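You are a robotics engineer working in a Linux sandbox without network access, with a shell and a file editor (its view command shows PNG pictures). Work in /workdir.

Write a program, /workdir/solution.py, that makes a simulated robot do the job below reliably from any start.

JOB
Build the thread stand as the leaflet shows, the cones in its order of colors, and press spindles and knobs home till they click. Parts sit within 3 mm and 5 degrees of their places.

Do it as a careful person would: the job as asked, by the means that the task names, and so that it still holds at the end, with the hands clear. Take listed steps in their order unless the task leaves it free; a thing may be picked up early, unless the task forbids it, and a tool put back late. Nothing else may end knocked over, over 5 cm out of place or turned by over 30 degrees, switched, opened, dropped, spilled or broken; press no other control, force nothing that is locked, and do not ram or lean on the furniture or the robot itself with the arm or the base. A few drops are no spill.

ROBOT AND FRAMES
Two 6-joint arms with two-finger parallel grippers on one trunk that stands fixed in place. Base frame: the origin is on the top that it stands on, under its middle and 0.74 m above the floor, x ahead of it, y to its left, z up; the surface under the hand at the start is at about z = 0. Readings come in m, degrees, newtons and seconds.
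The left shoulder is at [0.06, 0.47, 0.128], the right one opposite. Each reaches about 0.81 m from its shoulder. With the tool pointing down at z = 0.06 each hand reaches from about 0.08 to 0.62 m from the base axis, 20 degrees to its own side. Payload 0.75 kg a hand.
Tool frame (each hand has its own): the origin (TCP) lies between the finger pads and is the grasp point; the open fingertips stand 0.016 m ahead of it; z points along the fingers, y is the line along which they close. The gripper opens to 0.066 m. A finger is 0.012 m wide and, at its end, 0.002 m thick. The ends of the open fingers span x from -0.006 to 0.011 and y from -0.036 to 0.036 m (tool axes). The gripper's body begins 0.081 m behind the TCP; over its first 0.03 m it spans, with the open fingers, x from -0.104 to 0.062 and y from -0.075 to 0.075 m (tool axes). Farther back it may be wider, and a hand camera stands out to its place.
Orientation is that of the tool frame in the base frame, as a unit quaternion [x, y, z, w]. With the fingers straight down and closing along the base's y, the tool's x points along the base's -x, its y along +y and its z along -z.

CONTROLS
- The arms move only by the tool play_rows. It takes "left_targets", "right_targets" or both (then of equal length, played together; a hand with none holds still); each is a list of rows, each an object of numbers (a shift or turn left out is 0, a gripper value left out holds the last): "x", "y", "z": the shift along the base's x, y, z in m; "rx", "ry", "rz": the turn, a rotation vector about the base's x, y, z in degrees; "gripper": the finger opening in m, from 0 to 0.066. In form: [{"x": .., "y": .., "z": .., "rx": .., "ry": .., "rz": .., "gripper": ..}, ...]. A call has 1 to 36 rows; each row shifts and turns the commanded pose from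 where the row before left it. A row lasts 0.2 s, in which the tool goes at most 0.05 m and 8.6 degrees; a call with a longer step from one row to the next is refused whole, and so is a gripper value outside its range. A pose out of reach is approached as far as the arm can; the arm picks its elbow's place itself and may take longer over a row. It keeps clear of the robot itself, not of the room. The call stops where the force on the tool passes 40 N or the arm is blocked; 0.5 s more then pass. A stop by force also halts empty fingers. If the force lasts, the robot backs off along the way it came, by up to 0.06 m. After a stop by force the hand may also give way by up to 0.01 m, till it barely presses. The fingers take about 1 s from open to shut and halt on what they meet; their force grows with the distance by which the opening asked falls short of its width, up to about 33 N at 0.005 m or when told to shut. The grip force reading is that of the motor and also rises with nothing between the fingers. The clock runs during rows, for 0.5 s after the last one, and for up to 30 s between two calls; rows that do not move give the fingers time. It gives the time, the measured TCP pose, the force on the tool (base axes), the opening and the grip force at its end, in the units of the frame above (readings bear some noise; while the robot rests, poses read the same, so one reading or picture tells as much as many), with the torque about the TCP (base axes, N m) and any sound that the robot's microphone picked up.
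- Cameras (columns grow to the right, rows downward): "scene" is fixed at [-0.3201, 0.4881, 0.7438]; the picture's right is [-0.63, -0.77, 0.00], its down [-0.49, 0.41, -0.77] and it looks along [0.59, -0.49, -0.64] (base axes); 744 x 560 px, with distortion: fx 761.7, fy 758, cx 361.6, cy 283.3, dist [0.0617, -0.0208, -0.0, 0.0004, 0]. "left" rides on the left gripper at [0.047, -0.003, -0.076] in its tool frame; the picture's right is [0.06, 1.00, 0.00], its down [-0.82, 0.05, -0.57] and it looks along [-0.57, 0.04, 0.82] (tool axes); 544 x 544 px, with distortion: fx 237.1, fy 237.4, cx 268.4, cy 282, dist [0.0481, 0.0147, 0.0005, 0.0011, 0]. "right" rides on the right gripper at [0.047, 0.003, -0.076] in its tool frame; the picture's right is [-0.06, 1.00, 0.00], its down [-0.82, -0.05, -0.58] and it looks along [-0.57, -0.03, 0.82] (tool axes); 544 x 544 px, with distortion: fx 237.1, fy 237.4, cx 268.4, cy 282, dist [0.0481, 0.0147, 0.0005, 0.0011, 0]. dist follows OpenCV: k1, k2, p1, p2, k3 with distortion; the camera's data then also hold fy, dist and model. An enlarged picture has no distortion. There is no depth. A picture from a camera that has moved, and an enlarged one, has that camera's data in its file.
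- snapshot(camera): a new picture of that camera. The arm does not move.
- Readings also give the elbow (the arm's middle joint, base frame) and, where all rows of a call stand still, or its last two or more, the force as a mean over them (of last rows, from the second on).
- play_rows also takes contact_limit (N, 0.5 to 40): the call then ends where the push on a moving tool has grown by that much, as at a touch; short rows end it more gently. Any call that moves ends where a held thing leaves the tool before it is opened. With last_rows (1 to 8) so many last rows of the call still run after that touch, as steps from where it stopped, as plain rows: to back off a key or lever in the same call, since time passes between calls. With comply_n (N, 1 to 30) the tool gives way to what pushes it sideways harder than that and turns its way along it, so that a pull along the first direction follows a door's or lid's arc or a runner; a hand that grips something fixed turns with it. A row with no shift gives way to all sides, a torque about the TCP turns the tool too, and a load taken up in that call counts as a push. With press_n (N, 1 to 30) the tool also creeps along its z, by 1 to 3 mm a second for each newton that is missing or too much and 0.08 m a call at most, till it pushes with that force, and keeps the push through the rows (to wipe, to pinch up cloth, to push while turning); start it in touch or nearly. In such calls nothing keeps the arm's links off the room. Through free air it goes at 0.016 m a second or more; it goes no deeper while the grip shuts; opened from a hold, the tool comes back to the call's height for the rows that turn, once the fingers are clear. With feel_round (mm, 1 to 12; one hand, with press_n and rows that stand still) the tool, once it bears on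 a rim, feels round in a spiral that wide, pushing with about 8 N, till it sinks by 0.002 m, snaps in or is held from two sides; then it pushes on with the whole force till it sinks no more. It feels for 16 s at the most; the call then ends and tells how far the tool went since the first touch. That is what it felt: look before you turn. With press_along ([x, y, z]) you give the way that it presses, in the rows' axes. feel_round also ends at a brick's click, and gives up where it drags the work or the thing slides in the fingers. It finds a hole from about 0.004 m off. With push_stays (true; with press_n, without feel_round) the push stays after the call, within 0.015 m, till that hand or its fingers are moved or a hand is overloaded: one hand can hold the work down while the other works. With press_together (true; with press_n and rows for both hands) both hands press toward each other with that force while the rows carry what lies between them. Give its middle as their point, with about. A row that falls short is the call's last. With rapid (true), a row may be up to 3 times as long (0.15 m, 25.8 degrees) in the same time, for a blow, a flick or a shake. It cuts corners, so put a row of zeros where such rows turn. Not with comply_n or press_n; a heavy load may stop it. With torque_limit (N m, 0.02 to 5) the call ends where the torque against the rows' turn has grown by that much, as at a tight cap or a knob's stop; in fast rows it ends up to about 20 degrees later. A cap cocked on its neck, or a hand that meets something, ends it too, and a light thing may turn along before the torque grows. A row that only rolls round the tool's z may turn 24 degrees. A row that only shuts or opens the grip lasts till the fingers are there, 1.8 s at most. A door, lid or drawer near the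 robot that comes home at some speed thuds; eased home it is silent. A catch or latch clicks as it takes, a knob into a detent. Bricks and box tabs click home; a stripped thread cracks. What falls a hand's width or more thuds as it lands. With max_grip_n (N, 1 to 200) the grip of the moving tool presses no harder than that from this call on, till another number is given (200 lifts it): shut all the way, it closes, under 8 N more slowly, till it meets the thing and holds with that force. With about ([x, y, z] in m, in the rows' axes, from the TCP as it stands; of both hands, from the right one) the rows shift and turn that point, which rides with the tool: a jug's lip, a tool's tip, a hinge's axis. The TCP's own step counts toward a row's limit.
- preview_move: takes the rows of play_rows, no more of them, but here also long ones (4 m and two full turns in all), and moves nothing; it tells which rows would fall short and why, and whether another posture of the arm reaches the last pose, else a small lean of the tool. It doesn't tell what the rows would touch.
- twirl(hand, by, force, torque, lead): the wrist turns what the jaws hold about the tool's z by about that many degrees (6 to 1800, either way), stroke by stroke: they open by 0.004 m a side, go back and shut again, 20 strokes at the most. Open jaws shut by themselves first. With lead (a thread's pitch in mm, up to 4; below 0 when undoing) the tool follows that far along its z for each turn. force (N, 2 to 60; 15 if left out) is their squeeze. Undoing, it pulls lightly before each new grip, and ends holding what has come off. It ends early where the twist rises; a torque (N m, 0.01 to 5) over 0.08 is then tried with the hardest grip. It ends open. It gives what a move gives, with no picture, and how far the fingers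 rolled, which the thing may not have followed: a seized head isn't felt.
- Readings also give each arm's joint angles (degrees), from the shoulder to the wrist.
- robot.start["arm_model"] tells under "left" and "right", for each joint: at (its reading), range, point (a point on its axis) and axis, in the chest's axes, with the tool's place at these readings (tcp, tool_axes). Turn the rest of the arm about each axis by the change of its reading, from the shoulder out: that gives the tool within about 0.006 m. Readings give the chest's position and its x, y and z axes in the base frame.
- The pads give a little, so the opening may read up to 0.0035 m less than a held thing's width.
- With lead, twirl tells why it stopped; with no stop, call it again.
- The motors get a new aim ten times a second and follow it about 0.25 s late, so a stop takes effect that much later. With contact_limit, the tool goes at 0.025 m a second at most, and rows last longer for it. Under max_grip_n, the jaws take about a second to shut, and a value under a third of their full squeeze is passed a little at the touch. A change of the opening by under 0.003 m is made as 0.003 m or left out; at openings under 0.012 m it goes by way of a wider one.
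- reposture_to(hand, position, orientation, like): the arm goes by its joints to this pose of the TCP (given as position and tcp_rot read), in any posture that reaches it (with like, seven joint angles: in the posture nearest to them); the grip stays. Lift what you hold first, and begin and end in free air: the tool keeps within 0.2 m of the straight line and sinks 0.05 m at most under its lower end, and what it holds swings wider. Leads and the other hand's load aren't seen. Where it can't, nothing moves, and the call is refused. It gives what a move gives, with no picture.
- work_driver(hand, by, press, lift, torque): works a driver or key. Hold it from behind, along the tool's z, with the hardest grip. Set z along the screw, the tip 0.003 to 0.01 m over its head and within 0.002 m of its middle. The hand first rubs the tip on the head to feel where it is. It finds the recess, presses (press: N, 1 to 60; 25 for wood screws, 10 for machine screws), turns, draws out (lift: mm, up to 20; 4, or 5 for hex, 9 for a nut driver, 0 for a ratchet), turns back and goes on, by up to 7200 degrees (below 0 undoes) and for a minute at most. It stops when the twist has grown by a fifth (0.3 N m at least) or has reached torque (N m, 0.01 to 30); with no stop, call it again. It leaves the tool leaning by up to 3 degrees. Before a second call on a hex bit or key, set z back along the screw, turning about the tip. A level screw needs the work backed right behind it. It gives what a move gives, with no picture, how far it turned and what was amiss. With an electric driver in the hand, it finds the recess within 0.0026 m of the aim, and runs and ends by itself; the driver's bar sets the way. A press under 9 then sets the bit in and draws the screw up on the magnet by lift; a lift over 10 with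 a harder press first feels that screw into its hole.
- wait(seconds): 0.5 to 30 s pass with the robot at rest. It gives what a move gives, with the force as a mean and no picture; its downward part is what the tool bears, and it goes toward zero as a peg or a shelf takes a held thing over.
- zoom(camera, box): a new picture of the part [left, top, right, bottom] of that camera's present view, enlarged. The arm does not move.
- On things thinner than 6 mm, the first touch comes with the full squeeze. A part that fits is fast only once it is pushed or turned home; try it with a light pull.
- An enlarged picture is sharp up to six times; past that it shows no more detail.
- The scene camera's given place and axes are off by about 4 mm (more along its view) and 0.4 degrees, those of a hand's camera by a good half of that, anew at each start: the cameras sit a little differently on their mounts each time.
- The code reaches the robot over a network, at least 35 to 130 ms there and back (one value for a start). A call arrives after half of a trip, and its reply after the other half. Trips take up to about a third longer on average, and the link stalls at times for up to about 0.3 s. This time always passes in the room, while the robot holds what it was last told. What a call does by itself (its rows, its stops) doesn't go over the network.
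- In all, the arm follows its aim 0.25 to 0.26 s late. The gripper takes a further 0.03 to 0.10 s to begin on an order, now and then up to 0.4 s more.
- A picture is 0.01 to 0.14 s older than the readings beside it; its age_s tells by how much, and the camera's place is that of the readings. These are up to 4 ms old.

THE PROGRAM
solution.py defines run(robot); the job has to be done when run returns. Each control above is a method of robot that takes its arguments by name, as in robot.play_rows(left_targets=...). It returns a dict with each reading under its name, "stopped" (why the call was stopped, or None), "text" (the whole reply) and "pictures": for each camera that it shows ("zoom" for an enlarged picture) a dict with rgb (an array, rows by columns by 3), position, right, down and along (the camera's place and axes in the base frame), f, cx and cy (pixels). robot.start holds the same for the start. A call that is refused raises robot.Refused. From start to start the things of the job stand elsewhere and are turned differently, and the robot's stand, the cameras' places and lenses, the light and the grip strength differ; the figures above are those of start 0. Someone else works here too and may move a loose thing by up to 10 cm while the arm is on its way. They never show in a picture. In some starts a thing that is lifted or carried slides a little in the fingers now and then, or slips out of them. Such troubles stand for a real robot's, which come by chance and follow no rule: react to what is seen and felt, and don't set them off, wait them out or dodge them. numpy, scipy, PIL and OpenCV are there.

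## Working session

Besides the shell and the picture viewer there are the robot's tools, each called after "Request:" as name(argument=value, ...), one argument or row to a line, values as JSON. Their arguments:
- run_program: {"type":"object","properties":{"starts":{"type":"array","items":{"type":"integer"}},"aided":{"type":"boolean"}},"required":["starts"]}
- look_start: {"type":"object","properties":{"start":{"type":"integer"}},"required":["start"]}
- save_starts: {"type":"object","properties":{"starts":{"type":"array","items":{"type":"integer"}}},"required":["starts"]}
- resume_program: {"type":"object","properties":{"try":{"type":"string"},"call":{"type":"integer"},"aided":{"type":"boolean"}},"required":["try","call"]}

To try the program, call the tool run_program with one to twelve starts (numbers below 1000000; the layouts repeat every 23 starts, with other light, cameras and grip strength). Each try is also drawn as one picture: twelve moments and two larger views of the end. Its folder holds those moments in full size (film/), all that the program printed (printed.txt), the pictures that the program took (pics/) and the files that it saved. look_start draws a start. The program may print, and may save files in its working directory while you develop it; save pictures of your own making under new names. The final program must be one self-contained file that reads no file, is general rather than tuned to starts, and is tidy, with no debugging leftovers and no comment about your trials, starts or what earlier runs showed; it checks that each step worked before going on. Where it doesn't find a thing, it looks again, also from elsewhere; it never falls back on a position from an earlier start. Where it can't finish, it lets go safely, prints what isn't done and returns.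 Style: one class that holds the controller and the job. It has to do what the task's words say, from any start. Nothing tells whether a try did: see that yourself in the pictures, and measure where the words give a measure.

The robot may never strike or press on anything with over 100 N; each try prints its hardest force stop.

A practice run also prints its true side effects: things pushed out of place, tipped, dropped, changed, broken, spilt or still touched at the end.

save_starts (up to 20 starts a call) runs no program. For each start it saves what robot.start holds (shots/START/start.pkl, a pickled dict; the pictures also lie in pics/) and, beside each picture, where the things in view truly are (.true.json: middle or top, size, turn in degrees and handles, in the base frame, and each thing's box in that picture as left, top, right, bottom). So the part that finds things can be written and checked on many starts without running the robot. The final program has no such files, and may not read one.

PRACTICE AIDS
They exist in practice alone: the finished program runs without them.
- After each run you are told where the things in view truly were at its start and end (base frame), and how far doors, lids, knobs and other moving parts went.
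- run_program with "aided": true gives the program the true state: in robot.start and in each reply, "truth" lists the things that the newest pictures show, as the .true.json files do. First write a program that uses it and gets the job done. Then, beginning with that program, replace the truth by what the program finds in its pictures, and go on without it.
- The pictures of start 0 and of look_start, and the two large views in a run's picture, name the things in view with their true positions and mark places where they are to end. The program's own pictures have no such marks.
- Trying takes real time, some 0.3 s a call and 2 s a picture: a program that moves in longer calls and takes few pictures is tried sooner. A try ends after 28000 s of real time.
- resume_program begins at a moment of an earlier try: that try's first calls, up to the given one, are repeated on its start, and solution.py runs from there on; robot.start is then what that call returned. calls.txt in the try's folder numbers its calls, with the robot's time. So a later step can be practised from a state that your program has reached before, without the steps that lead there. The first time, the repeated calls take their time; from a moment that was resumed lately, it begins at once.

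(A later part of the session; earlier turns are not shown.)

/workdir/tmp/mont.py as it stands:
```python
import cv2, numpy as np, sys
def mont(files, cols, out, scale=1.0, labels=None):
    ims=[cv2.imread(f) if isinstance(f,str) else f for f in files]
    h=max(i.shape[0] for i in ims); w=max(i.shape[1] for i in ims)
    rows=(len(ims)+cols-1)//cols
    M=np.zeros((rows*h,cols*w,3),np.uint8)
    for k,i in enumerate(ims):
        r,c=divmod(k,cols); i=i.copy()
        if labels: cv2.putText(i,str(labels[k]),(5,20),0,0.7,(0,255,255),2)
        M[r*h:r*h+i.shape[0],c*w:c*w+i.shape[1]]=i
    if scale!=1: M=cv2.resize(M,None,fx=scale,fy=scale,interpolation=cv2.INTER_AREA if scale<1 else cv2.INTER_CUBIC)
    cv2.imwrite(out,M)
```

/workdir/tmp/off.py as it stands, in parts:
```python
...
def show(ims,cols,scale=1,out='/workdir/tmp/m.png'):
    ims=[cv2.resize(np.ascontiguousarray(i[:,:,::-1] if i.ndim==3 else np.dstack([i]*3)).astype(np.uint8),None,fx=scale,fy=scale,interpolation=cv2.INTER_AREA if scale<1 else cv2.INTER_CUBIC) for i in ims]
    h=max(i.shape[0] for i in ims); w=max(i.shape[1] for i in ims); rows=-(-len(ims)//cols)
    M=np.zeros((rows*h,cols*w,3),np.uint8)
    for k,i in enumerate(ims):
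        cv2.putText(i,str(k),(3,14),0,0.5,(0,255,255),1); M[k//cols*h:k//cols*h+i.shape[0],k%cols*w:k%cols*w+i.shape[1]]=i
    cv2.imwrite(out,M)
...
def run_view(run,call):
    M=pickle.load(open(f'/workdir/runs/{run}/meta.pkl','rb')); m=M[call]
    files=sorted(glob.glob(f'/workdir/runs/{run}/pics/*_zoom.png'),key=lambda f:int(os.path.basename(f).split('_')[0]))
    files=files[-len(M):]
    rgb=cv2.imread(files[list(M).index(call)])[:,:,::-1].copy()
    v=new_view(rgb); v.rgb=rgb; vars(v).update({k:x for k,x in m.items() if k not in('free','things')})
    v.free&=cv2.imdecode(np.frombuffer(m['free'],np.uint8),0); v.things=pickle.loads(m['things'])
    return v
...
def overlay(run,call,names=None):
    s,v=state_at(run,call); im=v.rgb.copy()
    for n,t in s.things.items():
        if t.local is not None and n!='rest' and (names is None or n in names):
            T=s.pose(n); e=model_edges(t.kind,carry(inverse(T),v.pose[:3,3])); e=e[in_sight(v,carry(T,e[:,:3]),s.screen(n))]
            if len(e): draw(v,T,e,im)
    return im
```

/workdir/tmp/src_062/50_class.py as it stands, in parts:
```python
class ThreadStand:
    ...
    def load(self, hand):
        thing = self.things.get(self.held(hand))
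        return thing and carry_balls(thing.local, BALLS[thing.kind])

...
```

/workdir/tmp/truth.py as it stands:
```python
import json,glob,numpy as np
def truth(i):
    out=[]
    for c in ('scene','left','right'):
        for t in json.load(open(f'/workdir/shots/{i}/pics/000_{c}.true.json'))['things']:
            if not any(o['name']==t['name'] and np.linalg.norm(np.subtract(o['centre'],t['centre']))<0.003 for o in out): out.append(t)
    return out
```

```bash
cd /workdir && grep -n "pad 4" runs/063_start143/log.txt | head -8 | cut -c1-150; python3 - <<'EOF'
import sys; sys.path.insert(0,'/workdir/tmp')
from off import *
M=pickle.load(open('/workdir/runs/063_start143/meta.pkl','rb'))
cs=[k for k in M if 330<=k<=345]
print(cs)
show([overlay('063_start143',c) for c in (337,339,340,342)]+[run_view('063_start143',c).rgb.copy() for c in (339,357)],3,0.85)
EOF
```

```text
11:[73 154s] spotted pad 4 [ 458.33 -125.56   -0.3 ] 0.42 50
152:[327 571s] pick pad 4 right lean 10 cost 2.6  gape 0.064 [-25.98  15.     0.   -25.98  15.    40.  ]
153:[329 578s]   measure pad 4 0.23 28 [ 0.99  0.92 -2.97] [-0.02  0.02] [0.12 0.08 0.39]
155:[332 581s] spotted pad 4 [ 459.47 -126.15   -0.6 ] 0.56 61
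158:[332 581s] pick pad 4 right lean 10 cost 1.2  gape 0.064 [-30.   0.   0. -30.   0.  40.]
159:[334 584s]   measure pad 4 0.25 29 [-0.35  1.51 -2.24] [-0.02 -0.  ] [0.12 0.1  0.39]
161:[337 588s] spotted pad 4 [ 459.64 -126.54   -0.75] 0.56 61
164:[337 588s] pick pad 4 right lean 10 cost 1.2  gape 0.064 [-30.   0.   0. -30.   0.  40.]
[330, 332, 334, 335, 337, 339, 340, 342, 343, 345]
```

View /workdir/tmp/m.png

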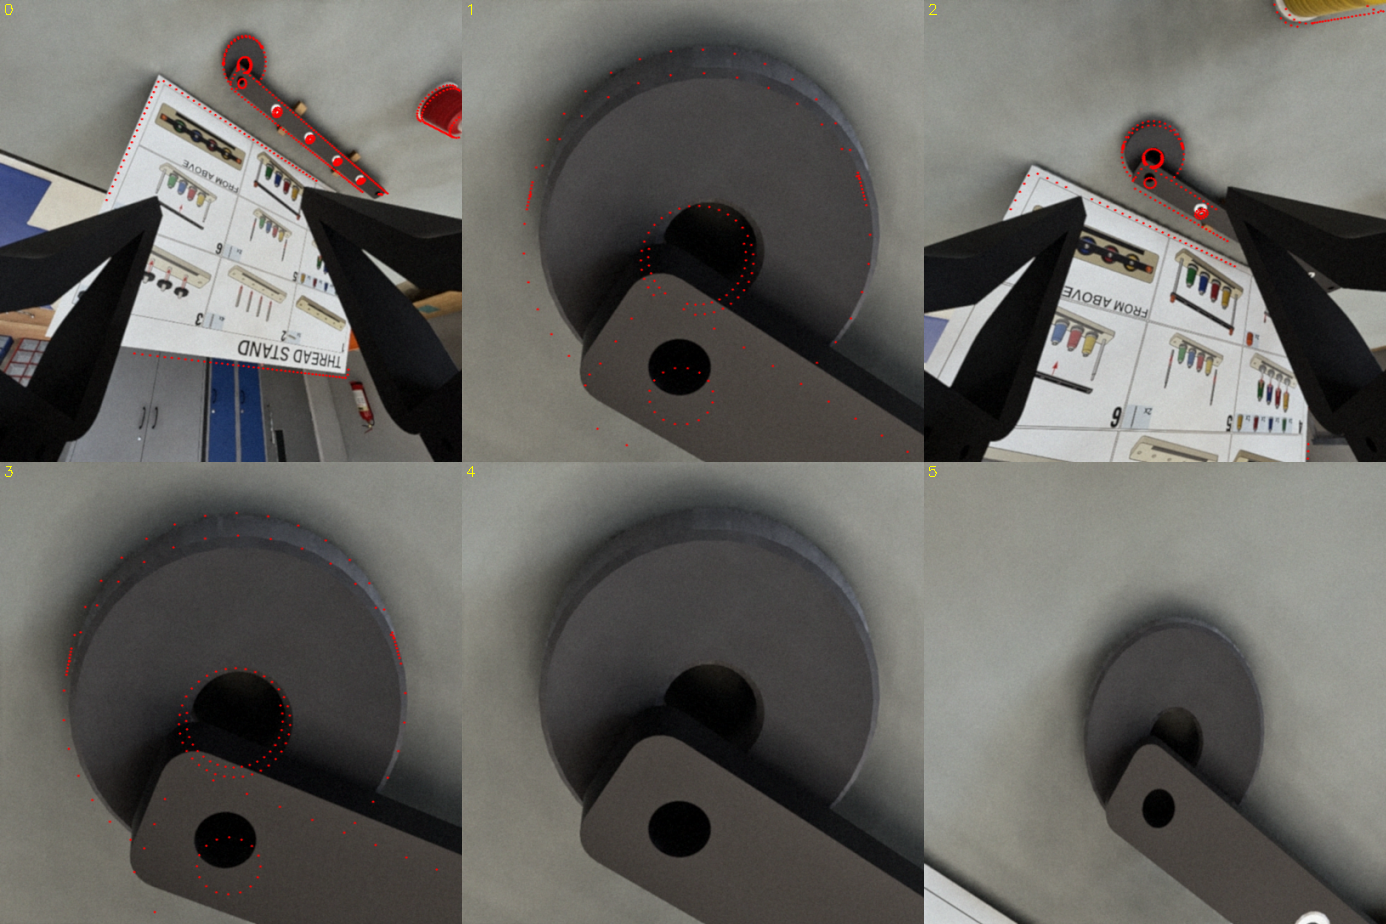

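```bash
cd /workdir && ls src && wc -l src/*
```

```text
00_head.py
10_math.py
20_shapes.py
30_vision.py
40_spot.py
45_stray.py
50_class.py
60_find.py
70_plan.py
75_handle.py
80_job.py
99_run.py
    99 src/00_head.py
   125 src/10_math.py
   107 src/20_shapes.py
   183 src/30_vision.py
    84 src/40_spot.py
   130 src/45_stray.py
   393 src/50_class.py
   201 src/60_find.py
   191 src/70_plan.py
   366 src/75_handle.py
   132 src/80_job.py
     4 src/99_run.py
  2015 total
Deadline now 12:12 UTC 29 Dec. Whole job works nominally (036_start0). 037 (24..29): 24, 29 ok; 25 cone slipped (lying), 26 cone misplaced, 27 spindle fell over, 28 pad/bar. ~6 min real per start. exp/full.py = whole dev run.
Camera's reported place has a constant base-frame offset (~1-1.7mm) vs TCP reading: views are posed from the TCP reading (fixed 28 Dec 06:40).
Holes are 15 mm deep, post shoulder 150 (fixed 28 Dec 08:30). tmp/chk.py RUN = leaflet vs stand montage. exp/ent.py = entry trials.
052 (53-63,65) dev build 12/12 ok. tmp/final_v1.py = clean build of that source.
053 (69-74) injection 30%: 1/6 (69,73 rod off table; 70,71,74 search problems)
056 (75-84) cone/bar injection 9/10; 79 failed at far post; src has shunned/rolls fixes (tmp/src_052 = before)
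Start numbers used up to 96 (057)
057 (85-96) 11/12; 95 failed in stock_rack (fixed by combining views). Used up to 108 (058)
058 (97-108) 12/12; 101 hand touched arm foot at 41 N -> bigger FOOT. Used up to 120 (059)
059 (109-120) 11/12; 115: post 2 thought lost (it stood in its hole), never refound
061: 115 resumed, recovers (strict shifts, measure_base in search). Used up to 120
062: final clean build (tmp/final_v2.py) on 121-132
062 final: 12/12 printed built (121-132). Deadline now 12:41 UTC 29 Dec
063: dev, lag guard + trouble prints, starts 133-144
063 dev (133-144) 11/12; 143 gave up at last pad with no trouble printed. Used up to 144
```

```bash
cd /workdir && cat build.sh && cat tmp/off.py && cat exp/j4.py && cat exp/full.py
```

```text
#!/bin/bash
cd /workdir
if [ -n "$1" ]; then cat $(ls src/*.py | grep -v 99_) exp/dev.py "$@" > solution.py; else cat src/*.py | grep -v '# dev$' > solution.py; fi
python3 -m py_compile solution.py && wc -l solution.py
import sys,pickle,glob,json,re,os; sys.path.insert(0,'/workdir/tmp')
import numpy as np
exec(''.join(open(f).read() for f in sorted(glob.glob('/workdir/src/[0-8]*.py'))))
exec(open('/workdir/exp/dev.py').read())
from truth import truth
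from mont import mont
np.set_printoptions(precision=2,suppress=True,linewidth=200)
def loadpic(path):
    j=json.load(open(path[:-4]+'.json')); j={k:(np.array(v,float) if isinstance(v,list) else v) for k,v in j.items()}
    j['rgb']=cv2.imread(path)[:,:,::-1].copy(); return j
class Fake:
    Refused=Exception
    def __init__(s,st): s.start=pickle.load(open(f'/workdir/shots/{st%23}/start.pkl','rb'))
def unpack(d):
    rgb=cv2.imdecode(np.frombuffer(d['png'],np.uint8),1)
    v=new_view(rgb); v.rgb=rgb; vars(v).update({k:x for k,x in d.items() if k not in('png','free')})
    v.free&=cv2.imdecode(np.frombuffer(d['free'],np.uint8),0)
    return v
def draw(v,T,edges,im=None,col=(255,0,0)):
    im=v.colours.astype(np.uint8) if im is None else im
    if isinstance(edges,str): edges=model_edges(edges,carry(inverse(T),v.pose[:3,3]))
    for p in project(v,carry(T,edges[:,:3])):
        if np.abs(p).max()<2000: cv2.circle(im,(int(p[0]*16),int(p[1]*16)),12,col,-1,cv2.LINE_AA,4)
    return im
def views_of(run,name='views.pkl'): return [unpack(d) for d in pickle.load(open(f'/workdir/runs/{run}/{name}','rb'))]
def show(ims,cols,scale=1,out='/workdir/tmp/m.png'):
    ims=[cv2.resize(np.ascontiguousarray(i[:,:,::-1] if i.ndim==3 else np.dstack([i]*3)).astype(np.uint8),None,fx=scale,fy=scale,interpolation=cv2.INTER_AREA if scale<1 else cv2.INTER_CUBIC) for i in ims]
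    h=max(i.shape[0] for i in ims); w=max(i.shape[1] for i in ims); rows=-(-len(ims)//cols)
    M=np.zeros((rows*h,cols*w,3),np.uint8)
    for k,i in enumerate(ims):
        cv2.putText(i,str(k),(3,14),0,0.5,(0,255,255),1); M[k//cols*h:k//cols*h+i.shape[0],k%cols*w:k%cols*w+i.shape[1]]=i
    cv2.imwrite(out,M)
def RUN(i): return f"{'026' if i<12 else '027'}_start{i}"
def state_of(run,name='state.pkl'):
    return load_state(None,f'/workdir/runs/{run}/{name}')
def truth_in(s,i):
    tr=truth(i%23); c=[t for t in tr if 'base' in t['name']][0]['centre']
    b=carry(s.pose('base'),(0,-.006,0)); a=np.arctan2(b[1],b[0])-np.arctan2(c[1],c[0])
    out=[]
    for t in tr:
        k={'thread stand base':'base','felt pad':'pad','embroidery cone':'cone','thread guide bar':'bar','guide post':'post','spindle':'spindle','post knob':'knob','parts block':'rack'}.get(t['name'],t['name'])
        p=turn_z(a)@t['centre']; p[2]=t['foot_top_z'][0]
        out.append((k,frame(p,turn_z(np.radians(t['yaw'])+a))))
    return out
def run_view(run,call):
    M=pickle.load(open(f'/workdir/runs/{run}/meta.pkl','rb')); m=M[call]
    files=sorted(glob.glob(f'/workdir/runs/{run}/pics/*_zoom.png'),key=lambda f:int(os.path.basename(f).split('_')[0]))
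    files=files[-len(M):]
    rgb=cv2.imread(files[list(M).index(call)])[:,:,::-1].copy()
    v=new_view(rgb); v.rgb=rgb; vars(v).update({k:x for k,x in m.items() if k not in('free','things')})
    v.free&=cv2.imdecode(np.frombuffer(m['free'],np.uint8),0); v.things=pickle.loads(m['things'])
    return v
def state_at(run,call):
    v=run_view(run,call); f=sorted(glob.glob(f'/workdir/runs/{run}/state_*.pkl'),key=lambda f:int(f.split('_')[-1][:-4]))[-1]
    s=load_state(None,f); s.things=v.things; s.state=v.state
    return s,v
def overlay(run,call,names=None):
    s,v=state_at(run,call); im=v.rgb.copy()
    for n,t in s.things.items():
        if t.local is not None and n!='rest' and (names is None or n in names):
            T=s.pose(n); e=model_edges(t.kind,carry(inverse(T),v.pose[:3,3])); e=e[in_sight(v,carry(T,e[:,:3]),s.screen(n))]
            if len(e): draw(v,T,e,im)
    return im
def run(robot):
    s=start_dev(robot,'059_start115',591)
    def job():
        s.build(); s.withdraw()
        if s.open_steps(): raise RuntimeError(str(s.open_steps()[:2]))
    finish_dev(s,job)
def run(robot):
    s=start_dev(robot)
    def job():
        s.prepare(); s.build(); s.withdraw()
        if s.open_steps(): raise RuntimeError(str(s.open_steps()[:2]))
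    finish_dev(s,job)
```

```bash
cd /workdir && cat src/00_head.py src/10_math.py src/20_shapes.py
```

```text
"""Builds the thread stand: spindles, felt pads, cones, guide posts, guide bar and knobs."""
from collections import Counter
from itertools import permutations, product
from types import SimpleNamespace as Record

import cv2
import numpy as np
from scipy.optimize import least_squares
from scipy.spatial import cKDTree
from scipy.spatial.transform import Rotation

HANDS = ("left", "right")
SIDE = {"left": 1.0, "right": -1.0}
RODS = ("spindle", "post")
UP = np.array([0.0, 0.0, 1.0])

# The arms: link lengths (m); each joint's limits, half friction band, jitter per move (rad), sag (rad/m) and stiffness (N m/rad).
UPPER_ARM, UPPER_BEND, FOREARM, HAND = 0.30585, 0.19595, 0.3, 0.1997
JOINT_LOW = np.radians([-170, -98, 24, -170, 12, -170])
JOINT_HIGH = np.radians([170, 67, 168, 170, 121, 170])
FRICTION = np.radians([0.32, 0.54, 0.4, 0.17, 0.13, 0.32])
JITTER = np.radians([0.15, 0.15, 0.15, 0.11, 0.11, 0.13])
SAG = np.radians([0, 2.05, 1.63, 2.3, 0.8, 0])
STIFFNESS = np.array([43, 265, 227, 10.4, 37, 10.4])
OPEN = 0.066
TIP = np.array([0.002, 0.0, 0.016])
SIGHT = np.array([-0.6, 0.0, 0.8])
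CRUISE, HOVER = 0.09, 0.02

# A finger's cross sections, as z, span in x and span in y outward from its pad (tool frame, m).
FINGER = ((0.018, (-0.006, 0.010), (-0.001, 0.004)), (-0.03, (-0.02, 0.0175), (0.002, 0.03)),
          (-0.05, (-0.03, 0.022), (0.004, 0.03)), (-0.072, (-0.022, 0.022), (0.004, 0.03)))

# The stand's base, in its own axes: x along the holes from "1" to "4", y away from the number strip.
BASE_TOP = 0.021
HOLE_X = np.array([-0.148, -0.093, -0.031, 0.031, 0.093, 0.148])
HOLE_RADIUS = 0.0062
EYELET_X = HOLE_X[1:5]

# The rack that the rods come in, the rest under the bar and the leaflet (m).
RACK_TOP, RACK_FLOOR, REST_TOP = 0.0245, 0.005, 0.012
RACK_HOLES = [(x, y) for y in (-0.0225, 0.0225) for x in (-0.045, 0.0, 0.045)]
LEAFLET_SLOPE = np.radians(60)
DRAWN_CONES = np.array([(-0.025, 0.046, 0), (-0.0055, 0.043, 0), (0.0135, 0.040, 0), (0.033, 0.037, 0)])

# Colours, as spans of hue, saturation and brightness, with the table taken as white.
GAMMA = 2.1
CONE_COLOURS = ("red", "yellow", "green", "blue")
COLOURS = {
    "red": ((-18, 9), (0.5, 1), (0.15, 9)), "yellow": ((38, 62), (0.55, 1), (0.3, 9)),
    "green": ((100, 165), (0.4, 1), (0.12, 9)), "blue": ((205, 248), (0.45, 1), (0.15, 9)),
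    "orange": ((10, 29), (0.6, 1), (0.4, 9)), "wood": ((22, 44), (0.22, 0.58), (0.7, 9)),
    "dark": ((-40, 320), (0, 0.3), (0, 0.66)), "pale": ((-40, 320), (0, 0.24), (1.2, 9)),
    "table": ((-40, 320), (0, 0.15), (0.72, 1.2)),
}

# The turned parts, in mm from the foot up: outline (z, r), bore radius and rims (z, r, 1 if brighter outside).
TURNED = {
    "spindle": Record(outline=((0, 4.5), (2.5, 6), (93.5, 6), (96, 4.5)), bore=-1,
                      rims=((2.5, 6, 0), (93.5, 6, 0), (96, 4.5, 0))),
    "post": Record(outline=((0, 4.5), (2.5, 6), (150, 6), (150.01, 4), (168, 4), (171, 2.4)), bore=-1,
                   rims=((2.5, 6, 0), (150, 6, -1), (171, 2.4, -1))),
    "pad": Record(outline=((0, 24), (9, 24), (10, 23)), bore=6.8,
                  rims=((0, 24, 1), (9, 24, 0), (10, 7.8, 0), (9, 6.8, 0))),
    "cone": Record(outline=((0, 22), (4, 22), (8, 20.7), (58, 17), (63, 10), (70, 10)), bore=6.75,
                   rims=((0, 12.7, 0), (0, 22, -1), (8, 20.7, 1), (58, 17, 0), (63, 10, -1), (70, 10, 0), (70, 6.75, 1))),
    "knob": Record(outline=((0, 9), (16.8, 9), (20, 6)), bore=-1,
                   rims=((0, 4.3, 1), (0.3, 9, 0), (16.8, 9, 0), (20, 6, 0))),
}

# Each part taken roughly as a roller: the height of its middle, half its length and its radius (m).
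ROLLER = {"spindle": (0.048, 0.048, 0.006), "post": (0.0855, 0.0855, 0.006), "pad": (0.005, 0.005, 0.024),
          "cone": (0.034, 0.026, 0.019), "knob": (0.01, 0.01, 0.009), "bar": (0.0045, 0.16, 0.011)}

# Everything on the table, as name, kind and colour.
THINGS = [("base", "base", "pale"), ("leaflet", "leaflet", None), ("rack", "rack", "wood"), ("bar", "bar", "dark"), ("rest", "rest", None),
          *((f"{colour} cone", "cone", colour) for colour in CONE_COLOURS),
          *((f"{kind} {k + 1}", kind, colour) for kind, colour, n in (("pad", "dark", 4), ("knob", "orange", 2), ("spindle", None, 4), ("post", None, 2))
            for k in range(n))]

# How each kind is held: its width, the openings to come with and to close to, how deep in the fingers, at what heights and leans (degrees).
GRIP = {
    "spindle": Record(width=0.012, gape=0.024, pinch=0, depth=0.008, heights=(0.08, 0.092, 0.065, 0.05), leans=(0, -4, 10, -10, 20, 30, 40, 52, 90)),
    "post": Record(width=0.012, gape=0.024, pinch=0, depth=0.008, heights=(0.135, 0.12, 0.105, 0.09, 0.075, 0.06), leans=(0, 10, -10, 20, 30, 38, 46, 54, 90)),
    "pad": Record(width=0.048, gape=0.064, pinch=0.0445, depth=0.003, heights=(0.005,), leans=(0, 10, -10, 20, 40, 90)),
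    "cone": Record(width=0.036, gape=0.056, pinch=0, depth=0.008, heights=(0.048, 0.034), leans=(0, 10, -10, 20, 30, 45, 55, 70, 95, 135)),
    "knob": Record(width=0.018, gape=0.034, pinch=0, depth=0.008, heights=(0.011,), leans=(0, 10, -10, 20, 30, 40, 48, 90, 135)),
    "bar": Record(width=0.022, gape=0.04, pinch=0, depth=0.006, heights=(0.0045,), leans=(0, 10, 20, 28, 35)),
}

# Where each kind goes: its foot's height over the base's top, how far it slides on or in, and how far short of home a catch stops it.
SEAT = {
    "spindle": Record(z=-0.015, slide=0.015, catch=0.0015), "post": Record(z=-0.015, slide=0.015, catch=0.0),
    "pad": Record(z=0.0, slide=0.081, catch=0.0), "cone": Record(z=0.01, slide=0.071, catch=0.0),
    "bar": Record(z=0.135, slide=0.021, catch=0.0), "knob": Record(z=0.144, slide=0.012, catch=0.0013),
}

# Places (x, y, lean) from which the hands look over the table, each on its own side.
OUTLOOKS = ((0.08, 0.21, 0), (0.25, 0.08, 0), (0.28, 0.31, 0), (0.43, 0.31, 8), (0.39, 0.1, 12))


def unit(v):
    return v / np.maximum(np.linalg.norm(v, axis=-1, keepdims=True), 1e-12)


def turn_z(a):
    c, s = np.cos(a), np.sin(a)
    return np.array([[c, -s, 0], [s, c, 0], [0, 0, 1.0]])


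def turn_y(a):
    c, s = np.cos(a), np.sin(a)
    return np.array([[c, 0, s], [0, 1.0, 0], [-s, 0, c]])


def turn_x(a):
    c, s = np.cos(a), np.sin(a)
    return np.array([[1.0, 0, 0], [0, c, -s], [0, s, c]])


def turn(vector):
    return cv2.Rodrigues(np.asarray(vector, float))[0]


def turn_vector(R):
    return Rotation.from_matrix(R).as_rotvec()


def frame(p=(0, 0, 0), R=np.eye(3)):
    T = np.eye(4)
    T[:3, :3], T[:3, 3] = R, p
    return T


def inverse(T):
    return frame(-T[:3, :3].T @ T[:3, 3], T[:3, :3].T)


def carry(T, points):
    return np.asarray(points) @ T[:3, :3].T + T[:3, 3]


def shifted(T, by):
    return frame(T[:3, 3] + by, T[:3, :3])


def level_pose(x, z):
    return frame((x[0], x[1], z), turn_z(x[2]))


def yaw_of(T):
    return np.arctan2(T[1, 0], T[0, 0])


def tool_axes(heading, lean=0.0):
    """Fingers down, leaning toward the heading; they close across it, the camera is behind."""
    return turn_z(heading) @ turn_y(np.pi - lean)


def arm_points(shoulder, q):
    """Elbow, wrist and tool frame of an arm with joint angles q."""
    waist = turn_z(q[0])
    elbow = shoulder + UPPER_ARM * (waist @ turn_y(q[1] + UPPER_BEND))[:, 2]
    fore = waist @ turn_y(q[1] + q[2])
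    wrist = elbow + FOREARM * fore[:, 2]
    R = fore @ turn_z(q[3]) @ turn_y(q[4]) @ turn_z(q[5])
    return elbow, wrist, frame(wrist + HAND * R[:, 2], R)


def arm_angles(shoulder, T):
    """Joint angles for a tool frame, elbow up; the arm is stretched toward what is out of reach."""
    w = T[:3, 3] - HAND * T[:3, 2] - shoulder
    bend = np.arccos(np.clip((w @ w - UPPER_ARM ** 2 - FOREARM ** 2) / (2 * UPPER_ARM * FOREARM), -1, 1))
    lift = np.arctan2(np.hypot(w[0], w[1]), w[2]) - np.arctan2(FOREARM * np.sin(bend), UPPER_ARM + FOREARM * np.cos(bend))
    waist = np.arctan2(w[1], w[0])
    M = (turn_z(waist) @ turn_y(lift + bend)).T @ T[:3, :3]
    return np.array([waist, lift - UPPER_BEND, bend + UPPER_BEND, np.arctan2(M[1, 2], M[0, 2]),
                     np.arccos(np.clip(M[2, 2], -1, 1)), np.arctan2(M[2, 1], -M[2, 0])])


def new_view(rgb):
    colours = np.ascontiguousarray(rgb, np.float32)
    grey = colours.mean(2)
    grain = float(np.abs(np.diff(cv2.blur(grey, (1, 3)), axis=1)).clip(0, 4).mean())
    return Record(colours=colours, grey=grey, grain=grain, free=np.pad(np.ones_like(grey[3:-3, 3:-3], np.uint8), 3), hsv=None)


def project(view, points, pose=None):
    """Pixels of points in a view; pose replaces the camera's own."""
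    pose = view.pose if pose is None else pose
    c = (np.asarray(points) - pose[:3, 3]) @ pose[:3, :3]
    return view.f * c[..., :2] / np.maximum(c[..., 2:], 1e-3) + view.centre


def rays(view, pixels):
    n = (np.asarray(pixels, float) - view.centre) / view.f
    return unit(np.concatenate([n, np.ones(n.shape[:-1] + (1,))], -1) @ view.pose[:3, :3].T)


def on_level(view, pixels, z):
    """Where the lines of sight through the pixels meet the level z."""
    d, eye = rays(view, pixels), view.pose[:3, 3]
    return eye + d * (z - eye[2]) / np.minimum(d[..., 2:], -1e-3)


def pixel_area(view, pixels, z):
    """How much of the level z one pixel covers."""
    d = rays(view, pixels)
    return (z - view.pose[2, 3]) ** 2 * (d @ view.pose[:3, 2] / np.maximum(-d[..., 2], 1e-3)) ** 3 / view.f ** 2


def sample(image, pixels, how=cv2.INTER_LINEAR):
    pixels = np.asarray(pixels, np.float32)
    flat = pixels if pixels.ndim == 3 else pixels.reshape(1, -1, 2)
    out = cv2.remap(image, np.clip(flat, -9, 9999), None, how, borderMode=cv2.BORDER_CONSTANT)
    return out.reshape(pixels.shape[:-1] + image.shape[2:])


def joint_torques(shoulder, q, point, force, moment=(0, 0, 0)):
    """What each joint has to give for the hand to push with a force at a point."""
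    elbow, wrist, T = arm_points(shoulder, q)
    across, fore = turn_z(q[0])[:, 1], unit(wrist - elbow)
    axes = np.array([UP, across, across, fore, turn(q[3] * fore) @ across, T[:3, 2]])
    return (axes * (np.cross(point - np.array([shoulder, shoulder, elbow, elbow, wrist, wrist]), force) + moment)).sum(1)


def balls_between(a, b, r_a, r_b=None):
    """A row of balls (x, y, z, radius) that fills a rod or a cone."""
    a, b, r_b = np.asarray(a, float), np.asarray(b, float), r_a if r_b is None else r_b
    n = int(np.ceil(np.linalg.norm(b - a) / (0.9 * min(r_a, r_b)))) + 1
    return np.linspace(np.r_[a, r_a], np.r_[b, r_b], n)


def balls_in_slab(x, y, z, r):
    xs, ys = (np.linspace(lo + r, hi - r, int(np.ceil((hi - lo) / (1.3 * r)))) for lo, hi in (x, y))
    return np.array([[a, b, z, r] for a in xs for b in ys])


def balls_in_ring(radius, z, r, n):
    a = np.arange(n) * 2 * np.pi / n
    return np.c_[radius * np.cos(a), radius * np.sin(a), np.full(n, z), np.full(n, r)]


def carry_balls(T, balls):
    return np.c_[carry(T, balls[:, :3]), balls[:, 3]]


def bottom(balls):
    return (balls[:, 2] - balls[:, 3]).min()


BALLS = {
    "spindle": balls_between((0, 0, 0.005), (0, 0, 0.091), 0.0063),
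    "post": np.r_[balls_between((0, 0, 0.005), (0, 0, 0.146), 0.0063), balls_between((0, 0, 0.154), (0, 0, 0.167), 0.0043)],
    "pad": np.r_[balls_in_ring(0.019, 0.005, 0.0055, 20), balls_in_ring(0.012, 0.005, 0.005, 8)],
    "cone": np.r_[balls_between((0, 0, 0.019), (0, 0, 0.050), 0.020, 0.016), [[0, 0, 0.061, 0.0105]],
                  balls_in_ring(0.017, 0.005, 0.005, 14)],
    "knob": np.array([[0, 0, 0.009, 0.0095], [0, 0, 0.012, 0.0095]]),
    "bar": balls_in_slab((-0.16, 0.16), (-0.011, 0.011), 0.0045, 0.0055),
    "base": balls_in_slab((-0.168, 0.168), (-0.048, 0.036), -0.010, 0.0105),
    "rack": balls_in_slab((-0.067, 0.067), (-0.045, 0.045), 0.0125, 0.0125),
    "rest": np.concatenate([balls_between((x, -0.017, 0.006), (x, 0.017, 0.006), 0.007) for x in (-0.062, 0.062)]
                           + [balls_between((-0.055, 0, 0.002), (0.055, 0, 0.002), 0.005)]),
    "leaflet": np.r_[balls_in_slab((-0.215, 0.215), (0, 0.06), -0.008, 0.009), balls_in_slab((-0.22, 0.22), (0.04, 0.31), -0.018, 0.02),
                     [(x, y, -1.7 * (0.29 - y), 0.025) for x in (-0.19, 0.19) for y in np.arange(0.16, 0.28, 0.012)]],
}

# The robot's own fixed parts: the trunk, and an arm's foot with the housing behind it.
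TRUNK = np.r_[balls_between((0, 0, 0.03), (0, 0, 0.06), 0.055), balls_between((0, 0, 0.095), (-0.154, 0, 0.563), 0.025)]
FOOT = np.concatenate([balls_between(0.03 * UP, 0.13 * UP, 0.07), *(balls_in_ring(0.087, z, 0.018, 28) for z in (0.005, 0.033, 0.061)),
                       balls_in_slab((-0.2, 0), (-0.08, 0.08), 0.04, 0.04)])

# The number strip, and the light brim in front of it, which look like a dark part and like a rod.
STRIP, BRIM = (balls_between((-half, y, 0), (half, y, 0), r) for half, y, r in ((0.115, -0.0375, 0.005), (0.125, -0.047, 0.002)))


def hand_boxes(opening):
    """The gripper as boxes (middle, half size) in the tool frame; the last four are its body."""
    w = 500 * opening
    finger = np.array([[-5, 9, w, w + 4, 11, 16], [-7, 10, w, w + 7, 5, 11], [-9, 12, w, w + 11, -1, 5],
                       [-13, 15, w + 1, w + 16, -10, -1], [-19, 20, w + 2, w + 23, -22, -10],
                       [-28, 28, w + 3, w + 29, -50, -22], [-21, 21, w + 5, w + 29, -78, -50]], float)
    body = np.array([[-28, 28, -77, 77, -102, -78], [20, 63, -12, 12, -90, -70],
                     [-113, -28, -26, 26, -138, -96], [-36, 36, -36, 36, -225, -100]], float)
    spans = np.r_[finger, finger[:, [0, 1, 3, 2, 4, 5]] * [1, 1, -1, -1, 1, 1], body].reshape(-1, 3, 2) / 1000
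    return spans.mean(2), (spans[:, :, 1] - spans[:, :, 0]) / 2


def undersides(boxes, T):
    """The height of each box's lowest corner."""
    middle, half = boxes
    return carry(T, middle)[:, 2] - half @ np.abs(T[2, :3])


def gap_to_boxes(boxes, T, balls):
    middle, half = boxes
    local = (balls[:, :3] - T[:3, 3]) @ T[:3, :3]
    near = np.linalg.norm(local - (-0.01, 0, -0.09), axis=1) - balls[:, 3] < 0.19
    if not near.any():
        return 0.05
    out = np.abs(local[near, None] - middle) - half
    gaps = np.linalg.norm(np.maximum(out, 0), axis=2) + np.minimum(out.max(2), 0)
    return float((gaps.min(1) - balls[near, 3]).min())


def gap_to_link(a, b, radius, balls):
    s = np.clip((balls[:, :3] - a) @ (b - a) / ((b - a) @ (b - a)), 0, 1)
    return float((np.linalg.norm(balls[:, :3] - a - s[:, None] * (b - a), axis=1) - balls[:, 3]).min() - radius)


def gap_to_balls(these, balls):
    middle = these[:, :3].mean(0)
    span = (np.linalg.norm(these[:, :3] - middle, axis=1) + these[:, 3]).max()
    near = balls[np.linalg.norm(balls[:, :3] - middle, axis=1) - balls[:, 3] < span + 0.05]
    if not len(near):
        return 0.05
    return float((np.linalg.norm(these[:, None, :3] - near[:, :3], axis=2) - near[:, 3] - these[:, 3:]).min())


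def fronts(eye, balls):
    """The point of each ball that is nearest to the eye."""
    return balls[:, :3] + balls[:, 3:] * unit(eye - balls[:, :3])


def blocked(eye, points, balls):
    """Which points the balls hide from the eye."""
    sight, to_ball, radius = points - eye, balls[:, :3] - eye, balls[:, 3] - 0.0015
    far = np.linalg.norm(sight, axis=1, keepdims=True)
    along = (sight / far) @ to_ball.T
    inside = radius ** 2 - (to_ball ** 2).sum(1) + along ** 2
    return ((inside > 0) & (along > 0) & (along - np.sqrt(np.abs(inside)) < far)).any(1)
```

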